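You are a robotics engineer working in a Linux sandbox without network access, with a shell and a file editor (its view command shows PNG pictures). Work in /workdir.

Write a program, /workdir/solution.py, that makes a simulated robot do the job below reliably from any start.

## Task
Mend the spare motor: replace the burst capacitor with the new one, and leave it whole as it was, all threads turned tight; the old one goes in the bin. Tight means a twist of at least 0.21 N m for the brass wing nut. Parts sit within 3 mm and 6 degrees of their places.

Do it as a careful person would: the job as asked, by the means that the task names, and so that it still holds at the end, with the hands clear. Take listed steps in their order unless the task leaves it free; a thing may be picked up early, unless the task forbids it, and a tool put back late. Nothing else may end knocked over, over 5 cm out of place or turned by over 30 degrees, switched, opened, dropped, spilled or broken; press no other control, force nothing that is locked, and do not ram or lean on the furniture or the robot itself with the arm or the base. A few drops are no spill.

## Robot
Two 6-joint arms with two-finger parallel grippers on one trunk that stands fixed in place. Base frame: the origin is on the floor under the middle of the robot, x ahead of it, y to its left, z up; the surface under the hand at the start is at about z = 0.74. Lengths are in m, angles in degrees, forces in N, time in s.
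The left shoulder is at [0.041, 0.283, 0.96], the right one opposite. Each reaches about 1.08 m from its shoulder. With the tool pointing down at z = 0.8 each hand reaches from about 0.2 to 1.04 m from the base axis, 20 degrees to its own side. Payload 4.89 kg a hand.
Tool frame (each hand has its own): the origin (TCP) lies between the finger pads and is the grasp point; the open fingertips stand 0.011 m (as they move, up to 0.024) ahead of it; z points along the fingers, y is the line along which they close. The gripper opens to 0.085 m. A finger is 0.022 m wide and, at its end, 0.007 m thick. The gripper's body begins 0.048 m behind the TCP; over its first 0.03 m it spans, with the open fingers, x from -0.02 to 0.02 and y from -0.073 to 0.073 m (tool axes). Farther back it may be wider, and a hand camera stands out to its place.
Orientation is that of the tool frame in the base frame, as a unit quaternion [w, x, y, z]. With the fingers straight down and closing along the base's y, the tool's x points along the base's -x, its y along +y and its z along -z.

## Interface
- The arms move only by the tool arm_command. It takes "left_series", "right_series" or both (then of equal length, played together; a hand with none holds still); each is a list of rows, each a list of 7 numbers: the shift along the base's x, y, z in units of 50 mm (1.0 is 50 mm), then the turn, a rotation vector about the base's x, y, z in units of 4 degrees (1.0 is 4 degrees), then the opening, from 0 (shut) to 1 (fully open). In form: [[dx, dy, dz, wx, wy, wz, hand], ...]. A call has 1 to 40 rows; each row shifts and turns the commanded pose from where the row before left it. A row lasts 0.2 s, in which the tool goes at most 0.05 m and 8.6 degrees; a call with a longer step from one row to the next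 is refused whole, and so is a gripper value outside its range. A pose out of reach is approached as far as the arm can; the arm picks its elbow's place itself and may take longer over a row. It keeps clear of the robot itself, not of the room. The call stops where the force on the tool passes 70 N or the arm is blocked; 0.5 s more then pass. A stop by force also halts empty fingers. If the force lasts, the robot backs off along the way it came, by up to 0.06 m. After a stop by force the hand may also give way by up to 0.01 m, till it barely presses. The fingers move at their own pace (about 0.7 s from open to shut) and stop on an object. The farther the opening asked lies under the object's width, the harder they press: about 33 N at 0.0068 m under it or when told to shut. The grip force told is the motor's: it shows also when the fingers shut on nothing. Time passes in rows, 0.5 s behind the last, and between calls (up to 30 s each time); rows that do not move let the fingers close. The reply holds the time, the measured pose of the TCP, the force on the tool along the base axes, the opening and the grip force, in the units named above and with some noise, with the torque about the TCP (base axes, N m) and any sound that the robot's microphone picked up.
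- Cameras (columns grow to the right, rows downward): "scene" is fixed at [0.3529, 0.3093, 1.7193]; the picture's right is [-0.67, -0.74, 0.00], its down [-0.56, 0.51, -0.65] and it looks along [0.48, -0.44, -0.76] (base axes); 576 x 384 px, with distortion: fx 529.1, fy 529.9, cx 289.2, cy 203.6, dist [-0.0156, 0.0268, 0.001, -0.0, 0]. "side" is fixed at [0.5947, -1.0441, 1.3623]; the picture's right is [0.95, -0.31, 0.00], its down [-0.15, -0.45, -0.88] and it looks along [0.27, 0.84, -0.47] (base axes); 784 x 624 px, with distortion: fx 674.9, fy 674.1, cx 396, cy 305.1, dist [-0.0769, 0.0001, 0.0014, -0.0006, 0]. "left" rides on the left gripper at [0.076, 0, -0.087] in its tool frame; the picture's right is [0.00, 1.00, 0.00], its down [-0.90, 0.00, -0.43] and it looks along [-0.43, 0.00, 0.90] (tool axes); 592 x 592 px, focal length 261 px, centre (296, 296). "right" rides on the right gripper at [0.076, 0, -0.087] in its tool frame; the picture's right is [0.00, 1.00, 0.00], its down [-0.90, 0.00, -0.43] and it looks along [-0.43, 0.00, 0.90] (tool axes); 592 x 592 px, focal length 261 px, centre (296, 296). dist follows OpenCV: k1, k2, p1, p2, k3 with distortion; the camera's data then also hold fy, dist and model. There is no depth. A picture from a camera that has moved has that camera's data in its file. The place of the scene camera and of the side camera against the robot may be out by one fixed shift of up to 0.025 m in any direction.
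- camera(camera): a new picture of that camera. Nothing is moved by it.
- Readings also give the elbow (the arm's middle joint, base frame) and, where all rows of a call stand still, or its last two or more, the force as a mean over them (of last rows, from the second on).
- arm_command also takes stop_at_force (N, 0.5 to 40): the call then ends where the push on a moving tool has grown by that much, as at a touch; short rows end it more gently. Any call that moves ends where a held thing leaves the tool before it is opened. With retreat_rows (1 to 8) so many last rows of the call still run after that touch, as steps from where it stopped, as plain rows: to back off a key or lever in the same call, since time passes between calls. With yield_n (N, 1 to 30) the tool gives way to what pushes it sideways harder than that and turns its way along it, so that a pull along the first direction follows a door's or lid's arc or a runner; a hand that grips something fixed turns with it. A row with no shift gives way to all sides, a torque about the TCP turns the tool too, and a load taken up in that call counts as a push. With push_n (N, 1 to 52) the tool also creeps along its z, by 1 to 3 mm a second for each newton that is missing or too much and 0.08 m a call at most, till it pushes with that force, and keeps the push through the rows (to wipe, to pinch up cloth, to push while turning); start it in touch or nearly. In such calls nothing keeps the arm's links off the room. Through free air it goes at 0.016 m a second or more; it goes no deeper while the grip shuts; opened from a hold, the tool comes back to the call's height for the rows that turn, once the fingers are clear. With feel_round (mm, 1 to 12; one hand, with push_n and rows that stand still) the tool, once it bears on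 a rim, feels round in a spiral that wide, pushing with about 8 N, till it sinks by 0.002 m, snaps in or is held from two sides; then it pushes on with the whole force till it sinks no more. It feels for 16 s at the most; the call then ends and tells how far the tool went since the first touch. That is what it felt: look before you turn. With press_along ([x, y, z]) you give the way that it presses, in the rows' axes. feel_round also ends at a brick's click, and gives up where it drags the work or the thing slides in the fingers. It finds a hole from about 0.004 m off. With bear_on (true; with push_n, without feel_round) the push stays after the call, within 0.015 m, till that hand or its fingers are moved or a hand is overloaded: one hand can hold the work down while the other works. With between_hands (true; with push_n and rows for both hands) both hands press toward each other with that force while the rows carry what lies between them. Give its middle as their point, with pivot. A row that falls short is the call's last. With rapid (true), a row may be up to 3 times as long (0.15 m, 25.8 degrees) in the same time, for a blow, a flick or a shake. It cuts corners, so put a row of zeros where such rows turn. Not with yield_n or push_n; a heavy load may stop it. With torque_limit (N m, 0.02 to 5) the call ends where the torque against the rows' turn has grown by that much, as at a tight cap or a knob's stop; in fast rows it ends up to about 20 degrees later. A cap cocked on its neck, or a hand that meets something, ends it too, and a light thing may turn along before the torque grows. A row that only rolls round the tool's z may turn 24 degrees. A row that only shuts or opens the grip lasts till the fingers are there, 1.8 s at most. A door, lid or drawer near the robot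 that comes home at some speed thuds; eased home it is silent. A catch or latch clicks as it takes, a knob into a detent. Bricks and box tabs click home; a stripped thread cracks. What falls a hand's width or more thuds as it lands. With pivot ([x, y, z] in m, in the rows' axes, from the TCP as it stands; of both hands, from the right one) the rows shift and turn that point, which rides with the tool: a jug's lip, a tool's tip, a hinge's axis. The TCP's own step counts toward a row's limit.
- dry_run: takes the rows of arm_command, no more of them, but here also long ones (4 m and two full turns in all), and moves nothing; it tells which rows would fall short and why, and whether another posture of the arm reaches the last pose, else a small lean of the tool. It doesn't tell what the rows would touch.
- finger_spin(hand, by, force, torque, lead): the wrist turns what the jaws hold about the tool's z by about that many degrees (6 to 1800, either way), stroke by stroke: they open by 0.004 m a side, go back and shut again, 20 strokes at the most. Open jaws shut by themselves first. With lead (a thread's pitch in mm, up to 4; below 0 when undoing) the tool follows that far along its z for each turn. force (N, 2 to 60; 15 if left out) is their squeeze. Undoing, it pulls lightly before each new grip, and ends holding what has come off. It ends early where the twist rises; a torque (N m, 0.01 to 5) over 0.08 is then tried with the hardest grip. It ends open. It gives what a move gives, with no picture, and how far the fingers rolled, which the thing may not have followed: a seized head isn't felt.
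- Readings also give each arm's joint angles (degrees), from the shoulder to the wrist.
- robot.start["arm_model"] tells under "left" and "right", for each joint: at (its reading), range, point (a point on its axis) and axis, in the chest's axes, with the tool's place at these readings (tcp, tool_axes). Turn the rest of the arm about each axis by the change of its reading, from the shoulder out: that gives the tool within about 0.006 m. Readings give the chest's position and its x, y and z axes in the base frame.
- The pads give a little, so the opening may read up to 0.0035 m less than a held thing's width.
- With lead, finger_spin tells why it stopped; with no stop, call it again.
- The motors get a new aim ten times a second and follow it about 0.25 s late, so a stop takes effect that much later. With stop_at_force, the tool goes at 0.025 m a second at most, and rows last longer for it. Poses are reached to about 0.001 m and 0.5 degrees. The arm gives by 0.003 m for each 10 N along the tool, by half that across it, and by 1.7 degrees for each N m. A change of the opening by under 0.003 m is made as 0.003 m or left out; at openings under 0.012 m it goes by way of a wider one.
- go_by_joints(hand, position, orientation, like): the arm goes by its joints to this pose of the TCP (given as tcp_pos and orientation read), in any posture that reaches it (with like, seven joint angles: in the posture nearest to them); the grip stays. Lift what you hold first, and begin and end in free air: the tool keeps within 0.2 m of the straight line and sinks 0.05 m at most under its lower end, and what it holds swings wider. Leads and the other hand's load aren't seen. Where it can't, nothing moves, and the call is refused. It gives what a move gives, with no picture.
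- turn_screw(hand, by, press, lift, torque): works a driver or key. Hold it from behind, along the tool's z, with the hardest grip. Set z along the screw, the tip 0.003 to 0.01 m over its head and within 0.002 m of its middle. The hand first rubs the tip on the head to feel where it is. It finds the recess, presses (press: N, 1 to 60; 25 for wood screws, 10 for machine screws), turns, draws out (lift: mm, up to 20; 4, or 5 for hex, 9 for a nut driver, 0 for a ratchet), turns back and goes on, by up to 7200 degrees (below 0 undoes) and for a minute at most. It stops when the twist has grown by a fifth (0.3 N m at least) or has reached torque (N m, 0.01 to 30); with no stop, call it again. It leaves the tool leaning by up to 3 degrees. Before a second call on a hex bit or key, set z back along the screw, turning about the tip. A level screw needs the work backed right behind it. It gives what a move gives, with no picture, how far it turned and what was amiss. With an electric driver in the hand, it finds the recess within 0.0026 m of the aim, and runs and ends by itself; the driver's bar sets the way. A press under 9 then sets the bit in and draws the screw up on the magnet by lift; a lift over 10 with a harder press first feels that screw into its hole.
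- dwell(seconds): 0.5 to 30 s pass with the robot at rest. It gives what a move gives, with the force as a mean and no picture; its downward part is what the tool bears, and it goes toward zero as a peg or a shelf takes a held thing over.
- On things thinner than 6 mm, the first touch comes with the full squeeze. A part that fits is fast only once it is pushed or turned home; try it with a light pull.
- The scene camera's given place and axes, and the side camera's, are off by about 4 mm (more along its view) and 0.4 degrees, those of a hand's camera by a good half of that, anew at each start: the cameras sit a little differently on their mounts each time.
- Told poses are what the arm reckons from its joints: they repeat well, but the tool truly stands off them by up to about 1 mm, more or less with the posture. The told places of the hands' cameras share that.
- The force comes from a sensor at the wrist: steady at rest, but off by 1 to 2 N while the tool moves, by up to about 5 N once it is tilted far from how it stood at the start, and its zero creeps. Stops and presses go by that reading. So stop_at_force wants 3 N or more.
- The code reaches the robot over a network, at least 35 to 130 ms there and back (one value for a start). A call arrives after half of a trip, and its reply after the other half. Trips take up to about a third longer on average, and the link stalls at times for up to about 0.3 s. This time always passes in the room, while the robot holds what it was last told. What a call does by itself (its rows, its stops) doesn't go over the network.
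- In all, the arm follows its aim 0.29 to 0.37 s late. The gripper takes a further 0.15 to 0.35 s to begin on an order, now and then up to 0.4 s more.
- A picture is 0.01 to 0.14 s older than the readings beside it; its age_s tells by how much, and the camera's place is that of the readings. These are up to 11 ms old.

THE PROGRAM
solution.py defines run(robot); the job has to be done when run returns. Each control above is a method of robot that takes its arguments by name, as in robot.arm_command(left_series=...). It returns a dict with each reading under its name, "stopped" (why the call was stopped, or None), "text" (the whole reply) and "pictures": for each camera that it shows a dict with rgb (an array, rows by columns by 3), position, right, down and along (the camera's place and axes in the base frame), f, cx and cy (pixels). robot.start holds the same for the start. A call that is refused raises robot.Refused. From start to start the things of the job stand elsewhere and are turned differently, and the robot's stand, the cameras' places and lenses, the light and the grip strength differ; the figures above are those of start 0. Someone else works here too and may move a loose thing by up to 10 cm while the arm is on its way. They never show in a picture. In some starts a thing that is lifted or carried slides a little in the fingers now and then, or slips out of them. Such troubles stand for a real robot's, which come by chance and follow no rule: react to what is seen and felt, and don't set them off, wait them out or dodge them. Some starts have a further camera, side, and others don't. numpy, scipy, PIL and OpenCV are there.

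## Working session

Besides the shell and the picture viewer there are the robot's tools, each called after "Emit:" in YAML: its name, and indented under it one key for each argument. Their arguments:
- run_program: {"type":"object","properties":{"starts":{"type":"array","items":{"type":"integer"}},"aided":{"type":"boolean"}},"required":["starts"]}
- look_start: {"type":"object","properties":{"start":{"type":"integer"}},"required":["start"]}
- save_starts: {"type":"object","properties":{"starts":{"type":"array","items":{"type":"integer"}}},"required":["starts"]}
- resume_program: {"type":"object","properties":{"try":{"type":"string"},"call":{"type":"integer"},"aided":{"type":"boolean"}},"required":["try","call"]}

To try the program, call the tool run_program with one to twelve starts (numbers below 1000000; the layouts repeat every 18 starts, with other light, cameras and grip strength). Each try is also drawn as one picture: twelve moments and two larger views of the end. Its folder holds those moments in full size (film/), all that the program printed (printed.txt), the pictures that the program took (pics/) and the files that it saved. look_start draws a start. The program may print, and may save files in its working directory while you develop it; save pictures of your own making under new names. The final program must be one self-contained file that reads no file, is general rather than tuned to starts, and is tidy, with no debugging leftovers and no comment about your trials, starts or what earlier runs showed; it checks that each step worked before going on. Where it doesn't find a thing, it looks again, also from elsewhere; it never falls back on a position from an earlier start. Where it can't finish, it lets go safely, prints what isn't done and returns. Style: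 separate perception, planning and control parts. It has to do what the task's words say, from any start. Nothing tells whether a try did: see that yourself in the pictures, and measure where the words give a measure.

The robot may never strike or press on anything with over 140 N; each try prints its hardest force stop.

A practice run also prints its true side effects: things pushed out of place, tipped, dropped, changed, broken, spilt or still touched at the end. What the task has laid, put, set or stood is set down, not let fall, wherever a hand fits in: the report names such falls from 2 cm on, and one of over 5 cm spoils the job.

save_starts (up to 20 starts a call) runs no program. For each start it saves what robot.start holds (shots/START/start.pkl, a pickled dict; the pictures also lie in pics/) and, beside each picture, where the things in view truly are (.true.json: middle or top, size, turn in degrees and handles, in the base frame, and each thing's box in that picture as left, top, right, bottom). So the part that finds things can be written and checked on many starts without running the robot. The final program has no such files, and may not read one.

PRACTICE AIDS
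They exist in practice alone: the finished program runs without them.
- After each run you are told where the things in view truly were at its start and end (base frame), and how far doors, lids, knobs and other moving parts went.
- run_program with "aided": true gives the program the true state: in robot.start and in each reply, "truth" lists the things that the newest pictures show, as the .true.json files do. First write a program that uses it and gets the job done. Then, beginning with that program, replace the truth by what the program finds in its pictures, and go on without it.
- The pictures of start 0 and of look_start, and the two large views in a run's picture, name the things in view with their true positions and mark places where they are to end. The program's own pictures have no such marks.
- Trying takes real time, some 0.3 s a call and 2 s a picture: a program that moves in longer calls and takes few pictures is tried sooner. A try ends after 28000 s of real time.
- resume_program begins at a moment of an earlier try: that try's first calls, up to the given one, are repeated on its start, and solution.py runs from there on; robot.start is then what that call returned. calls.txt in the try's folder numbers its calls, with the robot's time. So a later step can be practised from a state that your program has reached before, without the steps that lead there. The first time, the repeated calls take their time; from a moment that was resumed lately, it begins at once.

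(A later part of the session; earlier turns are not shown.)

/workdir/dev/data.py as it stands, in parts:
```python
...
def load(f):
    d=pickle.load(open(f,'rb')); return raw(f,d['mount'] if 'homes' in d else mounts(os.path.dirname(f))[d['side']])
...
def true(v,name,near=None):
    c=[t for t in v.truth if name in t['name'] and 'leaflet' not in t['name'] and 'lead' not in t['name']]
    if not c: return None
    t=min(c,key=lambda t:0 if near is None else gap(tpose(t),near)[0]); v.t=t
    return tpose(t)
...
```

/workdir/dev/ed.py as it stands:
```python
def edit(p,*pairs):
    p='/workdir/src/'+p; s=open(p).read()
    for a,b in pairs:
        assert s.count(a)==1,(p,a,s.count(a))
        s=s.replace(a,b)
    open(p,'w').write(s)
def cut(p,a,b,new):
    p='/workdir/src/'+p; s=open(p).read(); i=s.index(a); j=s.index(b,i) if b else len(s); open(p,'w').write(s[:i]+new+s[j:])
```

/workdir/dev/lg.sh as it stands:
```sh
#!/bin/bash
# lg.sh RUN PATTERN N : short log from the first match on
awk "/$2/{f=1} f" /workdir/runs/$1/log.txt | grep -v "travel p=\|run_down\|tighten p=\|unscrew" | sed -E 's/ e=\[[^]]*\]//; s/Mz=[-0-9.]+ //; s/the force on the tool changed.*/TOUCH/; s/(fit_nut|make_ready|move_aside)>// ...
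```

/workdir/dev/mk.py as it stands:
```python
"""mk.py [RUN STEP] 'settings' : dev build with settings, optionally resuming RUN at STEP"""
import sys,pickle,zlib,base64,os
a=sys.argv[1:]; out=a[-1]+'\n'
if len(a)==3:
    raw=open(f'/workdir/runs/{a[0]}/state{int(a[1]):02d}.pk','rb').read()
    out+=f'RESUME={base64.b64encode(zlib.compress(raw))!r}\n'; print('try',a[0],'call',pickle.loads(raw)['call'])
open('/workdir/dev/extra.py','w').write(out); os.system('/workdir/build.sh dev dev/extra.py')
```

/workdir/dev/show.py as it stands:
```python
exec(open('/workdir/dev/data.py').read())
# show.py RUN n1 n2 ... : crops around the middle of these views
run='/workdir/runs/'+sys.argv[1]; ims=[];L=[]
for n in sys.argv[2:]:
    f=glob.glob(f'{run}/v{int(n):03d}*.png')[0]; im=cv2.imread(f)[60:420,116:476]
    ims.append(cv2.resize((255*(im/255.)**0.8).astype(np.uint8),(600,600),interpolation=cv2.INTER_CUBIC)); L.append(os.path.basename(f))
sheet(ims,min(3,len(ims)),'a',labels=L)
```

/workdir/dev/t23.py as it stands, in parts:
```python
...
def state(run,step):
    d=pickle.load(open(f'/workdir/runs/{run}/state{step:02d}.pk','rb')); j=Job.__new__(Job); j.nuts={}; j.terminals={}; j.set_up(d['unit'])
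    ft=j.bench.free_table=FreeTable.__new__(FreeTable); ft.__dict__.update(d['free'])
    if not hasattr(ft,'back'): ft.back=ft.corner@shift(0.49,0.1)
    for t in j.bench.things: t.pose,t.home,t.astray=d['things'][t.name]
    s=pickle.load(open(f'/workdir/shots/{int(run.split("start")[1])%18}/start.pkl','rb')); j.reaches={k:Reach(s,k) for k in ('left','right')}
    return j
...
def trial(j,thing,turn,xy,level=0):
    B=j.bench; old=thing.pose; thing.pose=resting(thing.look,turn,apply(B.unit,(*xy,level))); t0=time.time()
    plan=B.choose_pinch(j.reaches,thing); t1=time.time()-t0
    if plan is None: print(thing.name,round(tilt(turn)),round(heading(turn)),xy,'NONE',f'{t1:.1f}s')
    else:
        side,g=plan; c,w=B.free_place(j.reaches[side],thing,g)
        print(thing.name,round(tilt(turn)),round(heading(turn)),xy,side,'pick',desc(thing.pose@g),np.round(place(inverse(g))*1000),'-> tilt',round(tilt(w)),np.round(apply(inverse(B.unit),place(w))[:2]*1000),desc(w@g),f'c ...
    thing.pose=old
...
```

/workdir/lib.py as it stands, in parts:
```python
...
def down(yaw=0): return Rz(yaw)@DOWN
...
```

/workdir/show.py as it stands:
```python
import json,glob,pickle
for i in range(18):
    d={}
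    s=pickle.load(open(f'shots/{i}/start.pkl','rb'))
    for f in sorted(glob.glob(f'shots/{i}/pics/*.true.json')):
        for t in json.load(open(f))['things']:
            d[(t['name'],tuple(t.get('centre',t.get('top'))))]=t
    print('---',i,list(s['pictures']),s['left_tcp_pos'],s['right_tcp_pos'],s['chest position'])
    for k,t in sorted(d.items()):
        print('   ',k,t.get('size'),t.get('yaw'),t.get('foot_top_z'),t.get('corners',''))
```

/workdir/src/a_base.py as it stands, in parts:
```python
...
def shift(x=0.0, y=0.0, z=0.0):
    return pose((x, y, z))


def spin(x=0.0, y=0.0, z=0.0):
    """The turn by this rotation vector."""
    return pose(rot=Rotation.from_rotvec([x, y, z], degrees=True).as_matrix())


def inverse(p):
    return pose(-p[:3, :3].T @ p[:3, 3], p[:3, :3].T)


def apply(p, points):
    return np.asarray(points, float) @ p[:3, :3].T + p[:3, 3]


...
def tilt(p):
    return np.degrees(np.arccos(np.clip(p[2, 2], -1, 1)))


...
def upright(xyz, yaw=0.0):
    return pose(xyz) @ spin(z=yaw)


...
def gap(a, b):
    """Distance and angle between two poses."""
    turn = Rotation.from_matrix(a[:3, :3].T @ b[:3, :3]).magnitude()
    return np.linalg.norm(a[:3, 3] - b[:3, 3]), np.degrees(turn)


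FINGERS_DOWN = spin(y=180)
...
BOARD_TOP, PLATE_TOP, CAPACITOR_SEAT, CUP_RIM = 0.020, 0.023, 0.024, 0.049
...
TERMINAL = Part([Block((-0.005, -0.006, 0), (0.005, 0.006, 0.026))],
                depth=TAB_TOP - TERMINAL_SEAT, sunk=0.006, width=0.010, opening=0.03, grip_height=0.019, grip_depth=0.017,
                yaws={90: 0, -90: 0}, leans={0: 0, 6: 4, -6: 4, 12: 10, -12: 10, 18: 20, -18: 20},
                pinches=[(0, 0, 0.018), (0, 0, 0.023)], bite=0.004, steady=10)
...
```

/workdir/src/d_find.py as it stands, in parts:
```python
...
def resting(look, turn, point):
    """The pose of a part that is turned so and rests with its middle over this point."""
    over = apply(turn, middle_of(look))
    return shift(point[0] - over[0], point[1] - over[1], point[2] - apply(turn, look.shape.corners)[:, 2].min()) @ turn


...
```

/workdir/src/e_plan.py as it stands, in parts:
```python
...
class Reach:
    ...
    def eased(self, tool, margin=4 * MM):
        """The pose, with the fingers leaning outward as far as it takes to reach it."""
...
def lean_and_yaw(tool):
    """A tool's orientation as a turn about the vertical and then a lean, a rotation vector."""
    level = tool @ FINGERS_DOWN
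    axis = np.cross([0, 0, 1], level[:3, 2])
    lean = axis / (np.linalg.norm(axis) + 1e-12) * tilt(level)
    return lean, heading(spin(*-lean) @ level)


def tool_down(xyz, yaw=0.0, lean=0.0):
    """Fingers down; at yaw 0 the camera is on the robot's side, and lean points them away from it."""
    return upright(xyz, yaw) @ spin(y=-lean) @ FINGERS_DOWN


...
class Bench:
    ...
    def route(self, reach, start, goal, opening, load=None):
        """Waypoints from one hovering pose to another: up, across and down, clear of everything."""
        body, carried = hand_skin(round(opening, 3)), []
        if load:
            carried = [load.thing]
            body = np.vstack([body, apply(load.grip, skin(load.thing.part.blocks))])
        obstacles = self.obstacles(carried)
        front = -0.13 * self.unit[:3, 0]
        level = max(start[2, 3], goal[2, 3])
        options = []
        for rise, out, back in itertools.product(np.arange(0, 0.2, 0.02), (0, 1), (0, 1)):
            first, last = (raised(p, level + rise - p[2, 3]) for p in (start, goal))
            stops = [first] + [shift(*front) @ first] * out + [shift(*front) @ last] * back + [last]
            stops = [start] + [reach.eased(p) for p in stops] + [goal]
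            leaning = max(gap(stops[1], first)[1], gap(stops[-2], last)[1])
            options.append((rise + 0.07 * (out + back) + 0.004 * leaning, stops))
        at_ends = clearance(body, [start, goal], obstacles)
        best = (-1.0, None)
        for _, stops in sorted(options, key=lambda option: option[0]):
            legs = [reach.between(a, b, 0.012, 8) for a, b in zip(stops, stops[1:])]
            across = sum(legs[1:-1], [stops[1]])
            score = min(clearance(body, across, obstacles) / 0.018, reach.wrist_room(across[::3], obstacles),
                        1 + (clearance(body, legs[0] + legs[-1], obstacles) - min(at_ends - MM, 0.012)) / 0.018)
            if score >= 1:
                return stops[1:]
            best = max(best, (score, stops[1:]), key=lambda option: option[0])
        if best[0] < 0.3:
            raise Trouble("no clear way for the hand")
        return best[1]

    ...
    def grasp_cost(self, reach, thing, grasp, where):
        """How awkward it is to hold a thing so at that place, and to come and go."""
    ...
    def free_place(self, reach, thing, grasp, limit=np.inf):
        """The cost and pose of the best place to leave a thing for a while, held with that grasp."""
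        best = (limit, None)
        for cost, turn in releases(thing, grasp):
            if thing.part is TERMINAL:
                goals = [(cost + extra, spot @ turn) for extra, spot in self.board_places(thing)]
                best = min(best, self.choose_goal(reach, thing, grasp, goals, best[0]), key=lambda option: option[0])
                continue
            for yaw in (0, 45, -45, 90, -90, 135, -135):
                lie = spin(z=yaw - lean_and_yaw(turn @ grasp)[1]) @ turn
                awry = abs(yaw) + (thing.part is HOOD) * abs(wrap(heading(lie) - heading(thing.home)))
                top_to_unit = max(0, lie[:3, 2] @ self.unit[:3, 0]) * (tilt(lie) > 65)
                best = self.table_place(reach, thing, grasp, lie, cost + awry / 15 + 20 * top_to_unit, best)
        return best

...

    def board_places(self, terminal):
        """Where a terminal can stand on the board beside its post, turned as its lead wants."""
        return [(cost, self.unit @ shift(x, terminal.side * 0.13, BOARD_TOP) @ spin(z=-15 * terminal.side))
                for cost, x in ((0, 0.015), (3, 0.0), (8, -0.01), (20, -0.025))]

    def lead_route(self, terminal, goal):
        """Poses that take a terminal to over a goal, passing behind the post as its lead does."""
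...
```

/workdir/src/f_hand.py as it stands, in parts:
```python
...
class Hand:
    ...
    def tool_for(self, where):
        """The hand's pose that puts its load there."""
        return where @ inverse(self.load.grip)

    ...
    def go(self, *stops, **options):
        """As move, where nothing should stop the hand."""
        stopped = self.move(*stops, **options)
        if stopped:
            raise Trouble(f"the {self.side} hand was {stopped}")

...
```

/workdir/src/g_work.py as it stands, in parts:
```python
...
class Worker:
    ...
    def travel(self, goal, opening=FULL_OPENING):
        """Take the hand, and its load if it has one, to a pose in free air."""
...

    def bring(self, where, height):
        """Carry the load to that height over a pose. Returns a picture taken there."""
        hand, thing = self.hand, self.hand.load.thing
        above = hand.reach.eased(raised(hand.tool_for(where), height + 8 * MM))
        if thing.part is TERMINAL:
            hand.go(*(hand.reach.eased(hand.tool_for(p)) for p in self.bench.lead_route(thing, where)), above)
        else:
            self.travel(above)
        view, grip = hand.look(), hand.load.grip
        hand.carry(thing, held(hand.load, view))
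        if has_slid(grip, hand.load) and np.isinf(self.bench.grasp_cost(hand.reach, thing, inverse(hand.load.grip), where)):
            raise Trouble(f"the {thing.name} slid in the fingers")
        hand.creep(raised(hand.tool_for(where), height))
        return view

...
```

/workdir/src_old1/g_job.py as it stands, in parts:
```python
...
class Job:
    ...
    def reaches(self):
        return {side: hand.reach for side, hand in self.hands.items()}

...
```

```bash
cd /workdir && python dev/show.py 042_start12 30 31 32 33 34 35
```

```text
(no output)
```

View /workdir/v/a.png

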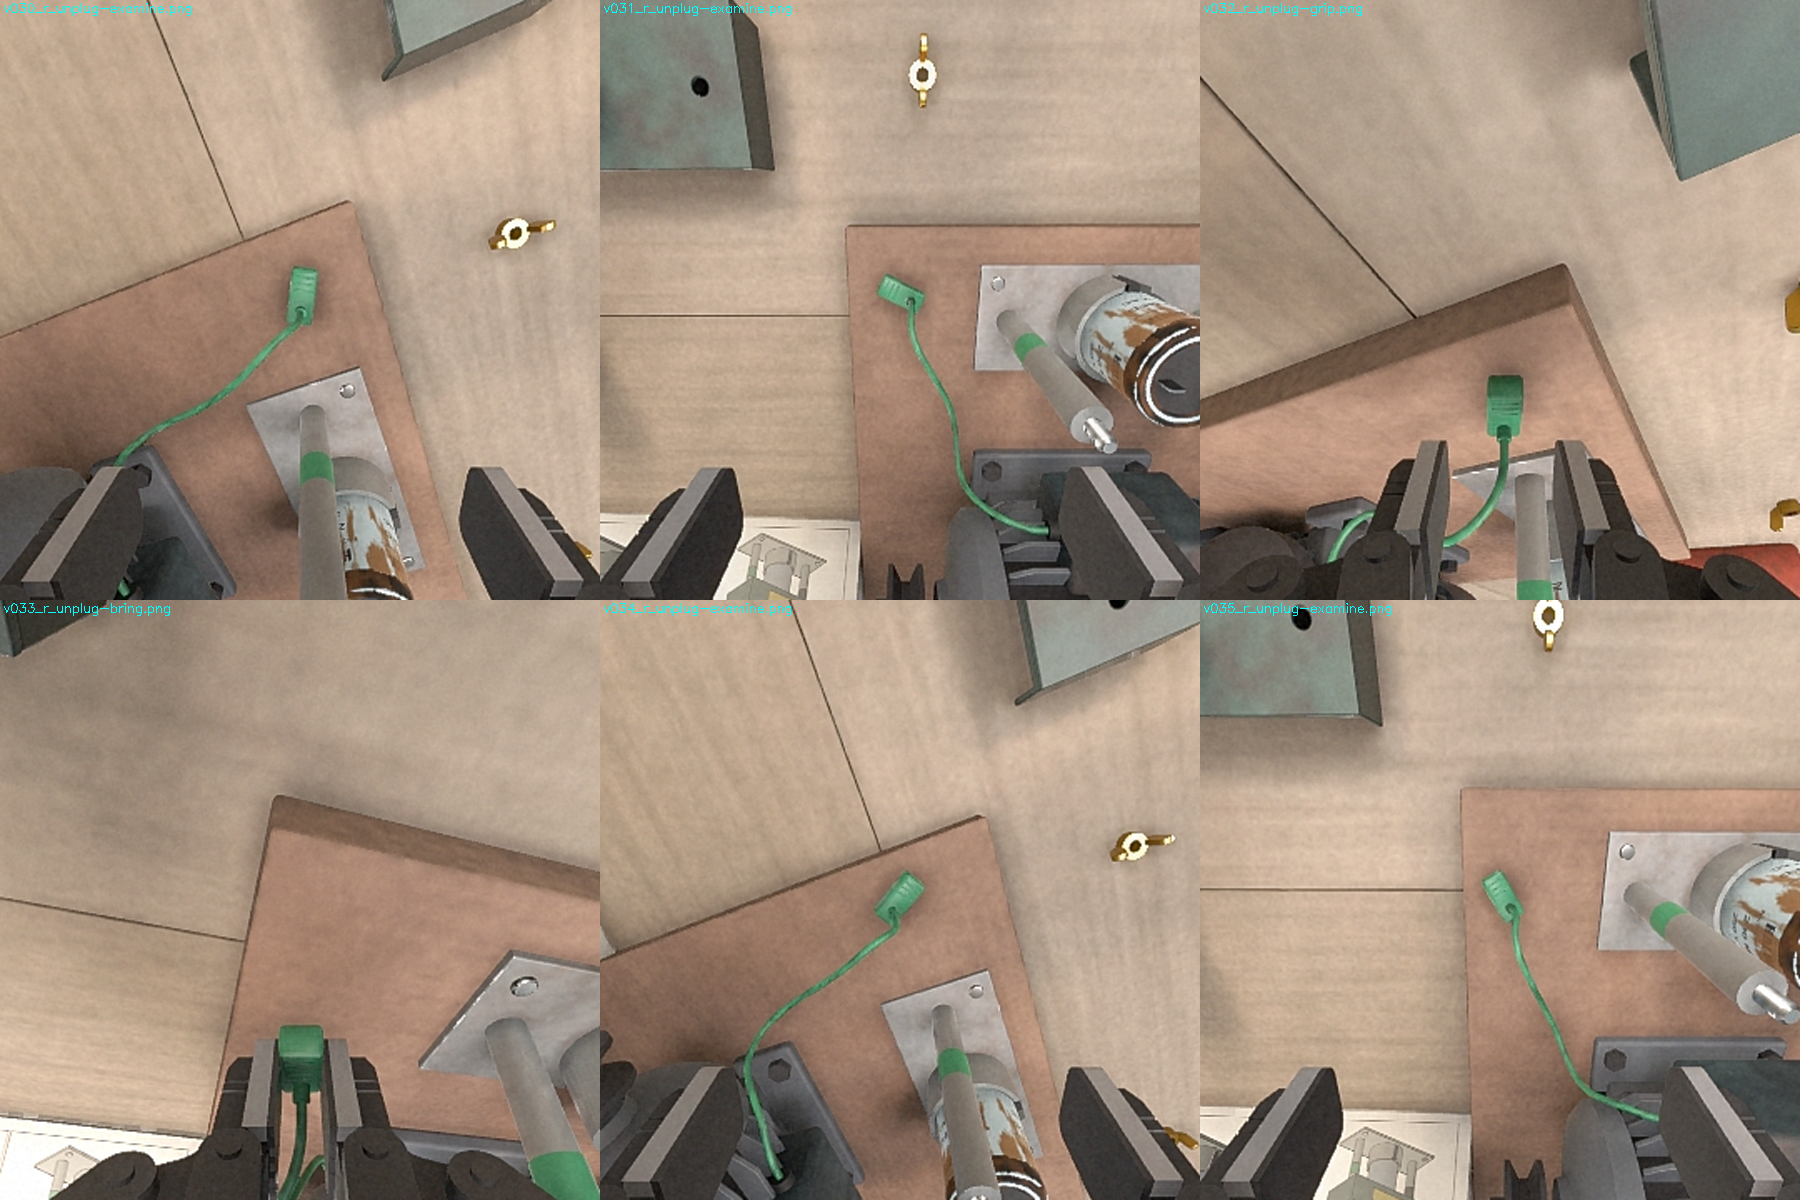

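```bash
cd /workdir && cat dev/t23.py; for s in 9 10 11 12; do grep -h "LOOK.*terminal \[(" runs/042_start$s/log.txt | sed -E 's/.*terminal//' | uniq | head -9 | tr '\n' ' '; echo; done; python - <<'E'
import pickle,glob
for s in range(18):
    f=glob.glob(f'/workdir/shots/{s}/pics/*scene*.true.json')
    if f:
        import json; t=json.load(open(f[0])); t=t if isinstance(t,list) else t.get('things',t)
        print(s,[x.get('centre') for x in t if 'hood' in x['name'] and 'leaf' not in x['name']],end='; ')
E
```

```text
exec(open('/workdir/dev/data.py').read())
def state(run,step):
    d=pickle.load(open(f'/workdir/runs/{run}/state{step:02d}.pk','rb')); j=Job.__new__(Job); j.nuts={}; j.terminals={}; j.set_up(d['unit'])
    ft=j.bench.free_table=FreeTable.__new__(FreeTable); ft.__dict__.update(d['free'])
    if not hasattr(ft,'back'): ft.back=ft.corner@shift(0.49,0.1)
    for t in j.bench.things: t.pose,t.home,t.astray=d['things'][t.name]
    s=pickle.load(open(f'/workdir/shots/{int(run.split("start")[1])%18}/start.pkl','rb')); j.reaches={k:Reach(s,k) for k in ('left','right')}
    return j
def desc(t):
    l,y=lean_and_yaw(t); return f"lean {np.linalg.norm(l):.0f} yaw {y:.0f}"
def trial(j,thing,turn,xy,level=0):
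    B=j.bench; old=thing.pose; thing.pose=resting(thing.look,turn,apply(B.unit,(*xy,level))); t0=time.time()
    plan=B.choose_pinch(j.reaches,thing); t1=time.time()-t0
    if plan is None: print(thing.name,round(tilt(turn)),round(heading(turn)),xy,'NONE',f'{t1:.1f}s')
    else:
        side,g=plan; c,w=B.free_place(j.reaches[side],thing,g)
        print(thing.name,round(tilt(turn)),round(heading(turn)),xy,side,'pick',desc(thing.pose@g),np.round(place(inverse(g))*1000),'-> tilt',round(tilt(w)),np.round(apply(inverse(B.unit),place(w))[:2]*1000),desc(w@g),f'c={c:.0f} {t1:.1f}s')
    thing.pose=old
if __name__=='__main__':
    j=state('020_start15',11)
    for yaw in (0,130):
        for turn in (spin(x=90),spin(x=117),spin(x=90)@spin(z=20)): trial(j,j.nuts['right'],spin(z=yaw)@turn,(-0.11,-0.08))
    for yaw in (0,50,160):
        for turn in (spin(y=-133),spin(y=90),spin(x=90)): trial(j,j.hood,spin(z=yaw)@turn,(-0.05,-0.28))
    j=state('020_start15',8)
    for yaw in (0,100,200): trial(j,j.new,spin(z=yaw)@spin(y=90),(-0.12,-0.15))
    j=state('020_start15',5)
    for xy,yaw,lv in (((-0.025,-0.091),54,0.02),((-0.002,-0.043),7,0.023)): trial(j,j.terminals['right'],spin(z=yaw)@spin(y=-90),xy,lv)
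    for xy,yaw,lv in (((-0.022,0.107),-52,0.02),((-0.019,0.04),-28,0.023)): trial(j,j.terminals['left'],spin(z=yaw)@spin(y=-90),xy,lv)
 [([0.756, -0.063, 0.867], -92.0, 6)]  [([0.771, -0.18, 0.796], -75.0, 0)]  [([0.738, 0.041, 0.765], -142.0, 90)] 
 [([0.786, -0.134, 0.768], -28.0, 83)]  [([0.806, -0.13, 0.793], -74.0, 80)]  [([0.806, -0.13, 0.813], -74.0, 80)]  [([0.806, -0.13, 0.79], -74.0, 80)]  [([0.806, -0.13, 0.765], -64.0, 90)]  [([0.803, -0.131, 0.788], -78.0, 83)]  [([0.803, -0.13, 0.766], -68.0, 90)]  [([0.802, -0.131, 0.788], -78.0, 78)]  [([0.802, -0.131, 0.766], -65.0, 90)] 
 [([0.831, -0.09, 0.765], -33.0, 90)]  [([0.872, -0.13, 0.79], -64.0, 90)]  [([0.868, -0.126, 0.766], -49.0, 90)]  [([0.851, -0.13, 0.789], -81.0, 83)]  [([0.853, -0.129, 0.766], -62.0, 90)]  [([0.854, -0.13, 0.791], -76.0, 90)]  [([0.856, -0.128, 0.766], -61.0, 90)]  [([0.855, -0.131, 0.79], -73.0, 90)]  [([0.856, -0.127, 0.766], -61.0, 90)] 
 [([0.838, -0.269, 0.765], -27.0, 90)]  [([0.856, -0.28, 0.788], -76.0, 83)]  [([0.856, -0.278, 0.766], -60.0, 90)]  [([0.855, -0.28, 0.788], -79.0, 83)]  [([0.854, -0.278, 0.766], -65.0, 90)]  [([0.854, -0.28, 0.789], -79.0, 81)]  [([0.854, -0.279, 0.766], -65.0, 90)]  [([0.852, -0.28, 0.79], -79.0, 80)]  [([0.853, -0.279, 0.766], -65.0, 90)] 
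0 [[0.855, -0.1, 0.881]]; 1 [[0.855, -0.1, 0.881]]; 2 [[0.755, 0.0, 0.881]]; 3 [[0.755, -0.15, 0.881]]; 4 [[0.755, -0.05, 0.881]]; 5 [[0.805, 0.0, 0.881]]; 6 [[0.755, -0.05, 0.881]]; 7 [[0.805, -0.1, 0.881]]; 8 [[0.755, -0.1, 0.881]]; 9 [[0.755, -0.05, 0.881]]; 10 [[0.805, 0.0, 0.881]]; 11 [[0.855, 0.0, 0.881]]; 12 [[0.855, -0.15, 0.881]]; 13 [[0.755, -0.05, 0.881]]; 14 [[0.805, -0.1, 0.881]]; 15 [[0.855, -0.05, 0.881]]; 16 [[0.805, 0.0, 0.881]]; 17 [[0.855, 0.05, 0.881]]; 
```

```bash
cd /workdir && cat > dev/t31.py <<'E'
__name__='x'
exec(open('/workdir/dev/t23.py').read())
for run in ('042_start9','042_start10','042_start11','042_start12'):
    j=state(run,5); B=j.bench
    for t in j.terminals.values():
        out=[]
        for clear in (False,True):
            keep=[(o,o.pose) for o in (*j.nuts.values(),j.hood,j.new)]
            if clear:
                for o,_ in keep: o.pose=None
            # release: most residual lean, per yaw
            rel={}
            for yaw in (-60,-30,0,30,60):
                best=None
                for res in range(0,50,5):
                    g=upright((0,0,0.02))@spin(y=res)@FINGERS_DOWN@shift(z=-0.019)
                    for x in (-0.04,-0.025,0):
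                        w=B.unit@shift(x,t.side*0.13,BOARD_TOP)@spin(z=yaw*t.side); t.pose=w
                        if any(B.grasp_cost(r,t,g@spin(z=k),w)<np.inf for r in j.reaches.values() for k in (0,180)): best=(res,x)
                rel[yaw]=best
            pick={}
            for yaw in (-45,-15,15):
                best=None
                for L in range(30,81,5):
                    for x in (-0.035,-0.02):
                        w=resting(t.look,spin(z=yaw*t.side)@spin(y=-90),apply(B.unit,(x,t.side*0.13,BOARD_TOP))); t.pose=w
                        tool=tool_down(apply(w,(0,0,0.021)),yaw*t.side,L)@shift(z=-0.021)
                        if any(B.grasp_cost(r,t,inverse(w)@tool,w)<np.inf for r in j.reaches.values()): best=(L,x)
                pick[yaw]=best
            for o,p in keep: o.pose=p
            print(run,t.name[:5],'clear' if clear else 'as is','REL',rel,'PICK',pick)
        t.pose=t.home
E
python dev/t31.py
```

```text
042_start9 right as is REL {-60: (10, 0), -30: (20, -0.04), 0: (5, -0.04), 30: (25, -0.025), 60: (35, -0.025)} PICK {-45: None, -15: (35, -0.035), 15: None}
042_start9 right clear REL {-60: (10, 0), -30: (20, -0.04), 0: (5, -0.04), 30: (35, -0.04), 60: (45, 0)} PICK {-45: (50, -0.035), -15: (35, -0.035), 15: None}
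042_start9 left  as is REL {-60: (10, 0), -30: (20, -0.04), 0: (5, -0.04), 30: (40, -0.04), 60: (40, 0)} PICK {-45: (30, -0.035), -15: (35, -0.035), 15: None}
042_start9 left  clear REL {-60: (10, 0), -30: (20, -0.04), 0: (5, -0.04), 30: (40, -0.04), 60: (40, 0)} PICK {-45: (50, -0.035), -15: (35, -0.035), 15: None}
042_start10 right as is REL {-60: (10, 0), -30: (20, -0.04), 0: (5, -0.04), 30: (35, -0.04), 60: (40, 0)} PICK {-45: (50, -0.035), -15: (35, -0.035), 15: None}
042_start10 right clear REL {-60: (10, 0), -30: (20, -0.04), 0: (5, -0.04), 30: (35, -0.04), 60: (40, 0)} PICK {-45: (50, -0.035), -15: (35, -0.035), 15: None}
042_start10 left  as is REL {-60: (10, 0), -30: (20, -0.04), 0: (5, -0.04), 30: (40, -0.04), 60: (40, 0)} PICK {-45: (50, -0.035), -15: (35, -0.035), 15: None}
042_start10 left  clear REL {-60: (10, 0), -30: (20, -0.04), 0: (5, -0.04), 30: (40, -0.04), 60: (40, 0)} PICK {-45: (50, -0.035), -15: (35, -0.035), 15: None}
042_start11 right as is REL {-60: (10, 0), -30: (20, -0.04), 0: (5, -0.04), 30: (30, -0.025), 60: (40, 0)} PICK {-45: (50, -0.035), -15: (35, -0.035), 15: None}
042_start11 right clear REL {-60: (10, 0), -30: (20, -0.04), 0: (5, -0.04), 30: (30, -0.025), 60: (40, 0)} PICK {-45: (50, -0.035), -15: (35, -0.035), 15: None}
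042_start11 left  as is REL {-60: (10, 0), -30: (20, -0.04), 0: (5, -0.04), 30: (30, -0.04), 60: (40, 0)} PICK {-45: (30, -0.035), -15: (35, -0.035), 15: None}
042_start11 left  clear REL {-60: (10, 0), -30: (20, -0.04), 0: (5, -0.04), 30: (30, -0.04), 60: (40, 0)} PICK {-45: (50, -0.035), -15: (35, -0.035), 15: None}
042_start12 right as is REL {-60: (10, 0), -30: (20, -0.04), 0: (5, -0.04), 30: (35, -0.04), 60: (45, 0)} PICK {-45: (30, -0.035), -15: (35, -0.035), 15: None}
042_start12 right clear REL {-60: (10, 0), -30: (20, -0.04), 0: (5, -0.04), 30: (35, -0.04), 60: (45, 0)} PICK {-45: (45, -0.035), -15: (35, -0.035), 15: None}
042_start12 left  as is REL {-60: (10, 0), -30: (20, -0.04), 0: (5, -0.04), 30: (15, -0.04), 60: (35, -0.025)} PICK {-45: None, -15: (35, -0.035), 15: None}
042_start12 left  clear REL {-60: (10, 0), -30: (20, -0.04), 0: (5, -0.04), 30: (15, -0.04), 60: (35, -0.025)} PICK {-45: None, -15: (35, -0.035), 15: None}
```

```bash
cd /workdir && python - <<'E'
import pickle
s=pickle.load(open('/workdir/shots/0/start.pkl','rb')); print(s['arm_model']['right']['range'], s['arm_model']['right']['at'])
E
cat > dev/t32.py <<'E'
__name__='x'
exec(open('/workdir/dev/t23.py').read())
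for run in ('042_start9','042_start10','042_start11','042_start12'):
    j=state(run,5); B=j.bench
    for t in j.terminals.values():
        for clear in (False,True):
            keep=[(o,o.pose) for o in (*j.nuts.values(),j.hood,j.new)]
            if clear:
                for o,_ in keep: o.pose=None
            pick={}
            for yaw in (-60,-45,-30,-15,0,15,30):
                best=None
                for L in range(30,81,5):
                    for x in (-0.035,-0.02):
                      for k in (0,180):
                        w=resting(t.look,spin(z=yaw*t.side)@spin(y=-90),apply(B.unit,(x,t.side*0.13,BOARD_TOP))); t.pose=w
                        tool=tool_down(apply(w,(0,0,0.023)),yaw*t.side,L)@shift(z=-0.0225)@spin(z=k)
                        for s,r in j.reaches.items():
                            if B.grasp_cost(r,t,inverse(w)@tool,w)<np.inf: best=(L,k,s[0])
                pick[yaw]=best
            for o,p in keep: o.pose=p
            print(run[4:],t.name[:5],'clear' if clear else 'as is','PICK',pick)
        t.pose=t.home
E
python dev/t32.py
```

```text
[[-170.0, 170.0], [-95.0, 112.0], [0.0, 0.0], [2.0, 164.0], [-66.0, 273.0], [-170.0, 170.0], [-175.0, 175.0]] [-6.37, 13.14, 0.0, 83.71, 96.93, 90.16, -6.33]
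start9 right as is PICK {-60: None, -45: None, -30: (60, 180, 'r'), -15: (50, 0, 'r'), 0: (55, 180, 'l'), 15: None, 30: None}
start9 right clear PICK {-60: (40, 180, 'r'), -45: (50, 180, 'r'), -30: (60, 180, 'r'), -15: (50, 0, 'r'), 0: (55, 180, 'l'), 15: None, 30: None}
start9 left  as is PICK {-60: (45, 180, 'l'), -45: (50, 180, 'l'), -30: (50, 180, 'l'), -15: (40, 180, 'r'), 0: (55, 180, 'r'), 15: None, 30: None}
start9 left  clear PICK {-60: (45, 180, 'l'), -45: (60, 180, 'l'), -30: (60, 180, 'l'), -15: (50, 0, 'l'), 0: (55, 180, 'r'), 15: None, 30: None}
start10 right as is PICK {-60: (40, 180, 'r'), -45: (55, 180, 'r'), -30: (60, 180, 'r'), -15: (50, 0, 'r'), 0: (55, 180, 'r'), 15: None, 30: None}
start10 right clear PICK {-60: (40, 180, 'r'), -45: (55, 180, 'r'), -30: (60, 180, 'r'), -15: (50, 0, 'r'), 0: (55, 180, 'r'), 15: None, 30: None}
start10 left  as is PICK {-60: (40, 180, 'l'), -45: (55, 180, 'l'), -30: (60, 180, 'l'), -15: (50, 0, 'l'), 0: (55, 180, 'r'), 15: None, 30: None}
start10 left  clear PICK {-60: (40, 180, 'l'), -45: (55, 180, 'l'), -30: (60, 180, 'l'), -15: (50, 0, 'l'), 0: (55, 180, 'r'), 15: None, 30: None}
start11 right as is PICK {-60: (40, 180, 'r'), -45: (55, 180, 'r'), -30: (60, 180, 'r'), -15: (50, 0, 'r'), 0: (55, 180, 'r'), 15: None, 30: None}
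start11 right clear PICK {-60: (40, 180, 'r'), -45: (55, 180, 'r'), -30: (60, 180, 'r'), -15: (50, 0, 'r'), 0: (55, 180, 'r'), 15: None, 30: None}
start11 left  as is PICK {-60: (40, 180, 'l'), -45: (50, 180, 'l'), -30: (55, 180, 'l'), -15: (50, 0, 'l'), 0: (55, 180, 'r'), 15: None, 30: None}
start11 left  clear PICK {-60: (40, 180, 'l'), -45: (55, 180, 'l'), -30: (60, 180, 'l'), -15: (50, 0, 'l'), 0: (55, 180, 'r'), 15: None, 30: None}
start12 right as is PICK {-60: (35, 180, 'r'), -45: (45, 180, 'r'), -30: (50, 180, 'r'), -15: (40, 180, 'r'), 0: (55, 180, 'l'), 15: None, 30: None}
start12 right clear PICK {-60: (35, 180, 'r'), -45: (45, 180, 'r'), -30: (60, 180, 'r'), -15: (55, 180, 'r'), 0: (55, 180, 'l'), 15: None, 30: None}
start12 left  as is PICK {-60: None, -45: None, -30: None, -15: (50, 180, 'r'), 0: (55, 180, 'r'), 15: None, 30: None}
start12 left  clear PICK {-60: None, -45: None, -30: None, -15: (50, 180, 'r'), 0: (55, 180, 'r'), 15: None, 30: None}
```

```bash
cd /workdir && cat > /tmp/e.py <<'E'
exec(open('/workdir/dev/ed.py').read())
edit('e_plan.py',
('''    def board_places(self, terminal):
        """Where a terminal can stand on the board beside its post, turned as its lead wants."""
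        return [(cost, self.unit @ shift(x, terminal.side * 0.13, BOARD_TOP) @ spin(z=-15 * terminal.side))
                for cost, x in ((0, 0.015), (3, 0.0), (8, -0.01), (20, -0.025))]
''','''    def board_places(self, terminal, twists=(0,)):
        """Where a terminal can stand on the board beside its post, twisted so far from how its lead wants it."""
        return [(cost + abs(twist) / 8, self.unit @ upright((x, terminal.side * 0.13, BOARD_TOP), terminal.side * (twist - 15)))
                for cost, x in ((0, 0.015), (3, 0.0), (8, -0.01), (20, -0.025)) for twist in twists]
'''),
('''                goals = [(cost + extra, spot @ turn) for extra, spot in self.board_places(thing)]
''','''                spots = self.board_places(thing, (0,) if tilt(turn) > 65 else range(-60, 91, 15))
                goals = [(cost + extra, spot @ turn) for extra, spot in spots]
'''))
E
python /tmp/e.py; cat > dev/t33.py <<'E'
__name__='x'
exec(open('/workdir/dev/t23.py').read())
for run in ('042_start9','042_start10','042_start11','042_start12'):
    j=state(run,5); B=j.bench; print(run)
    for t in j.terminals.values():
        for xy,yaw in (((-0.017,0.119),-60),((0.0,0.128),-28),((-0.02,0.09),-55)):
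            trial(j,t,spin(z=yaw*t.side)@spin(y=-90),(xy[0],xy[1]*t.side),0.02)
E
python dev/t33.py
```

```text
042_start9
right terminal 90 60 (-0.017, -0.119) right pick lean 10 yaw 60 [-19.   0.  25.] -> tilt 90 [  13. -127.] lean 10 yaw 15 c=90 2.3s
right terminal 90 28 (0.0, -0.128) right pick lean 10 yaw 28 [-19.   0.  25.] -> tilt 90 [  13. -127.] lean 10 yaw 15 c=90 3.7s
right terminal 90 55 (-0.02, -0.09) right pick lean 20 yaw 55 [-15.   0.  29.] -> tilt 90 [  28. -127.] lean 20 yaw 15 c=89 4.3s
left terminal 90 -60 (-0.017, 0.119) left pick lean 40 yaw 120 [11.  0. 36.] -> tilt 10 [  1. 132.] lean 40 yaw -120 c=23 3.0s
left terminal 90 -28 (0.0, 0.128) left pick lean 30 yaw -28 [-9. -0. 30.] -> tilt 10 [ -8. 132.] lean 50 yaw 45 c=31 4.9s
left terminal 90 -55 (-0.02, 0.09) left pick lean 40 yaw 125 [11.  0. 36.] -> tilt 10 [  1. 132.] lean 40 yaw -120 c=23 3.7s
042_start10
right terminal 90 60 (-0.017, -0.119) right pick lean 40 yaw 60 [-7.  0. 32.] -> tilt 10 [  -9. -132.] lean 40 yaw -60 c=24 2.6s
right terminal 90 28 (0.0, -0.128) right pick lean 50 yaw 28 [-8.  0. 38.] -> tilt 5 [   0. -131.] lean 35 yaw -75 c=16 4.2s
right terminal 90 55 (-0.02, -0.09) right pick lean 40 yaw 55 [-7.  0. 32.] -> tilt 10 [  -9. -132.] lean 40 yaw -60 c=24 3.5s
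left terminal 90 -60 (-0.017, 0.119) left pick lean 40 yaw -60 [-7. -0. 32.] -> tilt 10 [  1. 132.] lean 40 yaw 60 c=17 1.9s
left terminal 90 -28 (0.0, 0.128) left pick lean 50 yaw -28 [-5. -0. 35.] -> tilt 5 [ 15. 131.] lean 35 yaw 75 c=14 3.2s
left terminal 90 -55 (-0.02, 0.09) left pick lean 40 yaw -55 [-7. -0. 32.] -> tilt 10 [  1. 132.] lean 40 yaw 60 c=17 2.3s
042_start11
right terminal 90 60 (-0.017, -0.119) right pick lean 40 yaw 60 [-7.  0. 32.] -> tilt 10 [  -9. -132.] lean 40 yaw -60 c=25 1.8s
right terminal 90 28 (0.0, -0.128) right pick lean 50 yaw 28 [-5.  0. 35.] -> tilt 5 [   0. -131.] lean 35 yaw -75 c=17 3.1s
right terminal 90 55 (-0.02, -0.09) right pick lean 40 yaw 55 [-7.  0. 32.] -> tilt 10 [  -9. -132.] lean 40 yaw -60 c=25 2.6s
left terminal 90 -60 (-0.017, 0.119) left pick lean 30 yaw -60 [-13.  -0.  32.] -> tilt 90 [ 28. 127.] lean 30 yaw -15 c=82 2.6s
left terminal 90 -28 (0.0, 0.128) left pick lean 50 yaw 152 [ 8.  0. 38.] -> tilt 10 [ 16. 132.] lean 30 yaw -105 c=17 4.7s
left terminal 90 -55 (-0.02, 0.09) left pick lean 30 yaw -55 [-13.  -0.  32.] -> tilt 90 [ 28. 127.] lean 30 yaw -15 c=82 3.5s
042_start12
right terminal 90 60 (-0.017, -0.119) right pick lean 30 yaw 60 [-9. -0. 30.] -> tilt 10 [  -9. -132.] lean 50 yaw -60 c=28 1.7s
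right terminal 90 28 (0.0, -0.128) right pick lean 40 yaw -152 [11. -0. 36.] -> tilt 10 [  16. -132.] lean 40 yaw 105 c=23 3.8s
right terminal 90 55 (-0.02, -0.09) right pick lean 40 yaw -125 [11. -0. 36.] -> tilt 10 [  16. -132.] lean 40 yaw 105 c=23 3.8s
left terminal 90 -60 (-0.017, 0.119) left pick lean 20 yaw -60 [-15.  -0.  29.] -> tilt 90 [ 28. 127.] lean 20 yaw -15 c=90 2.9s
left terminal 90 -28 (0.0, 0.128) right pick lean 10 yaw -28 [-19.  -0.  25.] -> tilt 90 [ 13. 127.] lean 10 yaw -15 c=91 3.4s
left terminal 90 -55 (-0.02, 0.09) left pick lean 20 yaw -55 [-15.   0.  29.] -> tilt 90 [ 28. 127.] lean 20 yaw -15 c=90 3.2s
```

```bash
cd /workdir && cat > /tmp/e.py <<'E'
exec(open('/workdir/dev/ed.py').read())
edit('g_work.py',
('''        if thing.part is TERMINAL:
            hand.go(*(hand.reach.eased(hand.tool_for(p)) for p in self.bench.lead_route(thing, where)), above)
        else:
''','''        if thing.part is TERMINAL:
            self.lead_over(self.bench.lead_route(thing, where), above)
        else:
'''),
('''    def bring(self, where, height):''','''    def lead_over(self, route, goal):
        """Carry a terminal along a route for its lead, to a pose of the hand; if it is held askew, with the fingers down."""
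        hand = self.hand
        if tilt(hand.load.grip) > 155 and gap(hand.pose, goal)[1] < 45:
            return hand.go(*(hand.reach.eased(hand.tool_for(where)) for where in route), goal)
        yaw = lean_and_yaw(hand.pose)[1]
        hand.go(*(hand.reach.eased(tool_down(apply(where, (0, 0, 0.036)), yaw)) for where in route))
        self.travel(goal)

    def bring(self, where, height):'''))
edit('e_plan.py',
('''        options = []
        for rise, out, back in itertools.product(np.arange(0, 0.2, 0.02), (0, 1), (0, 1)):
''','''        rises, detours, options = np.arange(0, 0.2, 0.02), (0, 1), []
        if load and load.thing.part is TERMINAL:    # its lead holds it back
            rises, detours = rises[rises <= max(self.table_z + 0.19 - level, 0)], (0,)
        for rise, out, back in itertools.product(rises, detours, detours):
'''))
E
python /tmp/e.py; grep -n "STEP 5" runs/042_start1[012]/log.txt | grep "state 25"; python dev/mk.py 042_start12 25 'LAST=10'
```

```text
runs/042_start10/log.txt:221:STEP 5 pull the right terminal call 193 state 25
runs/042_start11/log.txt:217:STEP 5 pull the right terminal call 191 state 25
runs/042_start12/log.txt:223:STEP 5 pull the right terminal call 197 state 25
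2116 solution.py
try 042_start12 call 197
```

Emit:
resume_program:
  try: "042_start12"
  call: 197
  aided: true

```text
start 12: the program ran to its end; ended at 928 s after 176 calls; force stops 0; side effects: none; picture: runs/043_start12/film.png
truly, at the start (base frame, m): new capacitor middle [0.884, -0.492, 0.789], turned -114.0 degrees; green terminal hood middle [0.855, -0.15, 0.881], turned -90.0 degrees; brass wing nut middle [0.855, -0.094, 0.9], turned -90.0 degrees; brass wing nut middle [0.855, -0.206, 0.9], turned -90.0 degrees; burst capacitor middle [0.853, -0.15, 0.813], turned -90.0 degrees; scrap tray top [0.799, 0.121, 0.744], turned -103.0 degrees; bin middle [0.799, 0.121, 0.765], turned -103.0 degrees
truly, at the end (base frame, m): new capacitor middle [0.853, -0.15, 0.813], turned -90.0 degrees; green terminal hood middle [0.744, -0.414, 0.773], turned -89.0 degrees; black push-on terminal middle [0.855, -0.138, 0.866], turned -91.0 degrees; green push-on terminal middle [0.855, -0.162, 0.866], turned 89.0 degrees; brass wing nut middle [0.732, -0.042, 0.749], turned -180.0 degrees; brass wing nut middle [0.733, -0.258, 0.749], turned 0.0 degrees; burst capacitor middle [0.798, 0.123, 0.793], turned -90.0 degrees; scrap tray top [0.799, 0.121, 0.744], turned -103.0 degrees
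```

```bash
cd /workdir && dev/lg.sh 043_start12 "STEP 5" 24 210; dev/lg.sh 043_start12 "STEP 9" 20 210;  ls runs/043_start12 | grep "png" | tr '\n' ' '
```

```text
STEP 5 pull the right terminal call 197 state 5
  LOOK 001_r_unplug-examine right terminal [([0.838, -0.269, 0.765], -27.0, 90)]
  LOOK 002_r_unplug-examine right terminal [([0.838, -0.269, 0.765], -27.0, 90)]
  find right terminal (0.015, 0.015) None [0.11, 0.13, 0.07, 0.15, 0.18, 0.12, 0.19, 0.07] 2.4s 
  find right terminal (0.13, 0.13) [ 845.2 -257.   768.5] y60.9 t95 [0.19, 0.2, 0.19, 0.15, 0.09, 0.08, 0.45, 0.45, 0.32, 0.21, 0.3, 0.42, 0.46, 0.46] 13.8s ERR [1.4 0.5 2.4] -2.1
  LOOK 003_r_unplug-examine right terminal [([0.838, -0.269, 0.765], -27.0, 90)]
  LOOK 004_r_unplug-examine right terminal [([0.838, -0.269, 0.765], -27.0, 90)]
  find right terminal (0.015, 0.015) [ 844.5 -257.4  769.4] y61.2 t100 [0.44, 0.44, 0.44, 0.44, 0.46, 0.46, 0.46, 0.55, 0.55, 0.55, 0.55, 0.46, 0.46, 0.46] 4.6s ERR [0.7 0.2 2.2] -1.8
  LOOK 005_r_unplug-grip right terminal [([0.838, -0.269, 0.765], -27.0, 90)]
  adjusted right terminal [ 844.  -257.2  769.4] y61.5 t100 [0.56] 0.1s ERR [0.2 0.4 2.2] -1.5
513 r unplug>grip p=[ 830.3 -284.9  804.3] yaw=63.2 lean=[ 27.2 -13.4] F=[-1.9, -1.5, -0.1] w=30.5   
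515 r unplug>grip>creep p=[ 834.6 -276.6  787.2] yaw=63.2 lean=[ 27.2 -13.4] F=[-2.1, -1.2, 0.6] w=30.5   
516 r unplug>grip>creep p=[ 834.7 -276.6  788.1] yaw=63.3 lean=[ 26.8 -13.7] F=[-1.7, -1.1, -0.1] w=30.5   
517 r unplug>grip>creep p=[ 833.8 -277.1  788.1] yaw=62.7 lean=[ 26.5 -13.6] F=[-1.3, -1.0, -0.2] w=30.5   
518 r unplug>grip>lower p=[ 833.7 -277.1  786.6] yaw=62.8 lean=[ 26.4 -13.5] F=[-1.3, -0.5, 1.3] w=30.5   TOUCH
520 r unplug>grip>set_jaws p=[ 833.9 -277.3  787.4] yaw=62.8 lean=[ 26.4 -13.6] F=[-0.6, -1.4, 2.2] w=12.0   
522 r unplug>lift p=[ 833.5 -277.4  806.2] yaw=62.8 lean=[ 26.4 -13.5] F=[-1.4, -1.2, -0.1] w=12.0 h=-65.9  
524 r unplug>park>set_down>bring>lead_over p=[ 833.5 -277.4  806.1] yaw=62.7 lean=[ 26.4 -13.5] F=[-1.4, -1.0, 0.0] w=12.0 h=-66.0  
  LOOK 006_r_unplug-bring right terminal [([0.855, -0.28, 0.788], -73.0, 80)]
  held right terminal [-0.1  0.  -0.1] 0.0 [0.42, 0.42] 0.1s ERR [-0.1  0.6  2.3] -2.1
529 r unplug>park>set_down>bring>creep p=[ 848.9 -281.3  803.4] yaw=16.5 lean=[  5.8 -19.3] F=[-1.8, -0.7, -0.4] w=12.0 h=-72.0  
531 r unplug>park>set_down>lower p=[ 849.  -281.2  790.9] yaw=16.5 lean=[  5.8 -19.3] F=[-0.5, -0.9, -0.2] w=12.0 h=-84.5  TOUCH
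533 r unplug>park>set_down>let_go>set_jaws p=[ 849.  -281.2  790.9] yaw=16.5 lean=[  5.8 -19.3] F=[-0.8, -0.8, -0.7] w=30.5   
536 r unplug>park>set_down>let_go>back_off p=[ 849.1 -281.6  831. ] yaw=16.5 lean=[  5.8 -19.3] F=[-1.1, -0.8, -0.8] w=30.5   
STEP 9 push on the right terminal call 333 state 9
  LOOK 033_r_plug-examine right terminal [([0.854, -0.284, 0.773], 171.0, 0)]
  LOOK 034_r_plug-examine right terminal [([0.854, -0.284, 0.773], 171.0, 0)]
  find right terminal (0.015, 0.015) [ 854.2 -283.1  761.6] y79.8 t2 [0.41, 0.41, 0.41, 0.38, 0.38, 0.54, 0.54, 0.54, 0.54, 0.41, 0.41, 0.41, 0.41] 4.7s ERR [0.  0.3 1.6] 178.8
  LOOK 035_r_plug-grip right terminal [([0.854, -0.284, 0.773], 171.0, 0)]
  adjusted right terminal [ 854.7 -282.7  761.6] y80.5 t2 [0.54] 0.1s ERR [0.6 0.8 1.6] 179.5
849 r plug>take>grip p=[ 857.7 -285.1  817.6] yaw=-9.8 lean=[ 2.4 11.4] F=[-1.3, 0.0, 0.3] w=30.0   
851 r plug>take>grip>creep p=[ 857.8 -285.   798. ] yaw=-9.8 lean=[ 2.4 11.4] F=[-0.4, -0.6, 0.5] w=30.0   
853 r plug>take>grip>creep p=[ 858.3 -283.6  796.9] yaw=-9.3 lean=[ 2.  11.9] F=[-0.5, 0.1, 0.1] w=30.0   
854 r plug>take>grip>set_jaws p=[ 858.3 -283.5  796.9] yaw=-9.2 lean=[ 1.5 11.7] F=[-0.7, -0.1, 0.7] w=10.1   
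857 r plug>insert>lift p=[ 858.  -283.5  816.5] yaw=-9.2 lean=[ 1.5 11.7] F=[-1.7, 0.4, 0.0] w=10.1 h=-72.2  
862 r plug>insert>bring>lead_over p=[ 855.5 -161.4  924.3] yaw=-8.9 lean=[-0.5  0. ] F=[-0.4, 0.1, -0.2] w=10.1 h=35.6  
  LOOK 036_r_plug-bring right terminal [([0.855, -0.163, 0.887], 90.0, 1)]
  held right terminal [-0.2  0.  -0.6] 0.0 [0.4, 0.48] 0.1s ERR [0.2 1.6 1.9] 179.4
868 r plug>insert>bring>creep p=[ 855.3 -165.   902.5] yaw=-90.3 lean=[12.3  0.7] F=[-1.6, -0.7, 0.3] w=10.1 h=14.4  
869 r plug>insert>bring>creep p=[ 855.2 -164.9  902.6] yaw=-90.8 lean=[11.9  0.3] F=[-0.9, -0.1, 0.4] w=10.1 h=14.5  
871 r plug>insert>lower p=[ 855.1 -164.7  892.1] yaw=-90.8 lean=[11.9  0.3] F=[-1.8, 0.1, 1.8] w=10.1 h=4.0  TOUCH
874 r plug>press p=[ 855.5 -164.5  889.6] yaw=-91.1 lean=[12.2 -0.1] F=[-5.9, 1.2, 19.1] w=10.1 h=1.5 ['snap'] 
876 r plug>let_go>set_jaws p=[ 855.4 -164.5  889.6] yaw=-91.1 lean=[12.2 -0.1] F=[-1.4, -0.3, 0.3] w=29.5   
879 r plug>let_go>back_off p=[ 856.  -165.6  919.1] yaw=-91.1 lean=[12.   0.2] F=[-1.0, -0.1, -0.3] w=29.5   
film.png v001_r_unplug-examine.png v002_r_unplug-examine.png v003_r_unplug-examine.png v004_r_unplug-examine.png v005_r_unplug-grip.png v006_r_unplug-bring.png v007_r_unplug-examine.png v008_r_unplug-examine.png v009_r_unplug-grip.png v010_r_unplug-bring.png v011_r_unplug-examine.png v012_r_unplug-examine.png v013_r_unplug-grip.png v014_r_unplug-bring.png v015_r_unplug-examine.png v016_r_unplug-examine.png v017_r_unplug-bring.png v018_l_scrap_old-examine.png v019_l_scrap_old-examine.png v020_r_scrap_old-bring.png v021_r_scrap_old-bring.png v022_l_scrap_old-examine.png v023_l_scrap_old-examine.png v024_r_seat_new-examine.png v025_r_seat_new-examine.png v026_r_seat_new-find_key.png v027_r_seat_new-find_key.png v028_r_seat_new-find_key.png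 v029_r_seat_new-grip.png v030_r_seat_new-bring.png v031_r_seat_new-examine.png v032_r_seat_new-examine.png v033_r_plug-examine.png v034_r_plug-examine.png v035_r_plug-grip.png v036_r_plug-bring.png v037_r_plug-examine.png v038_r_plug-examine.png v039_r_plug-grip.png v040_r_plug-bring.png 
```

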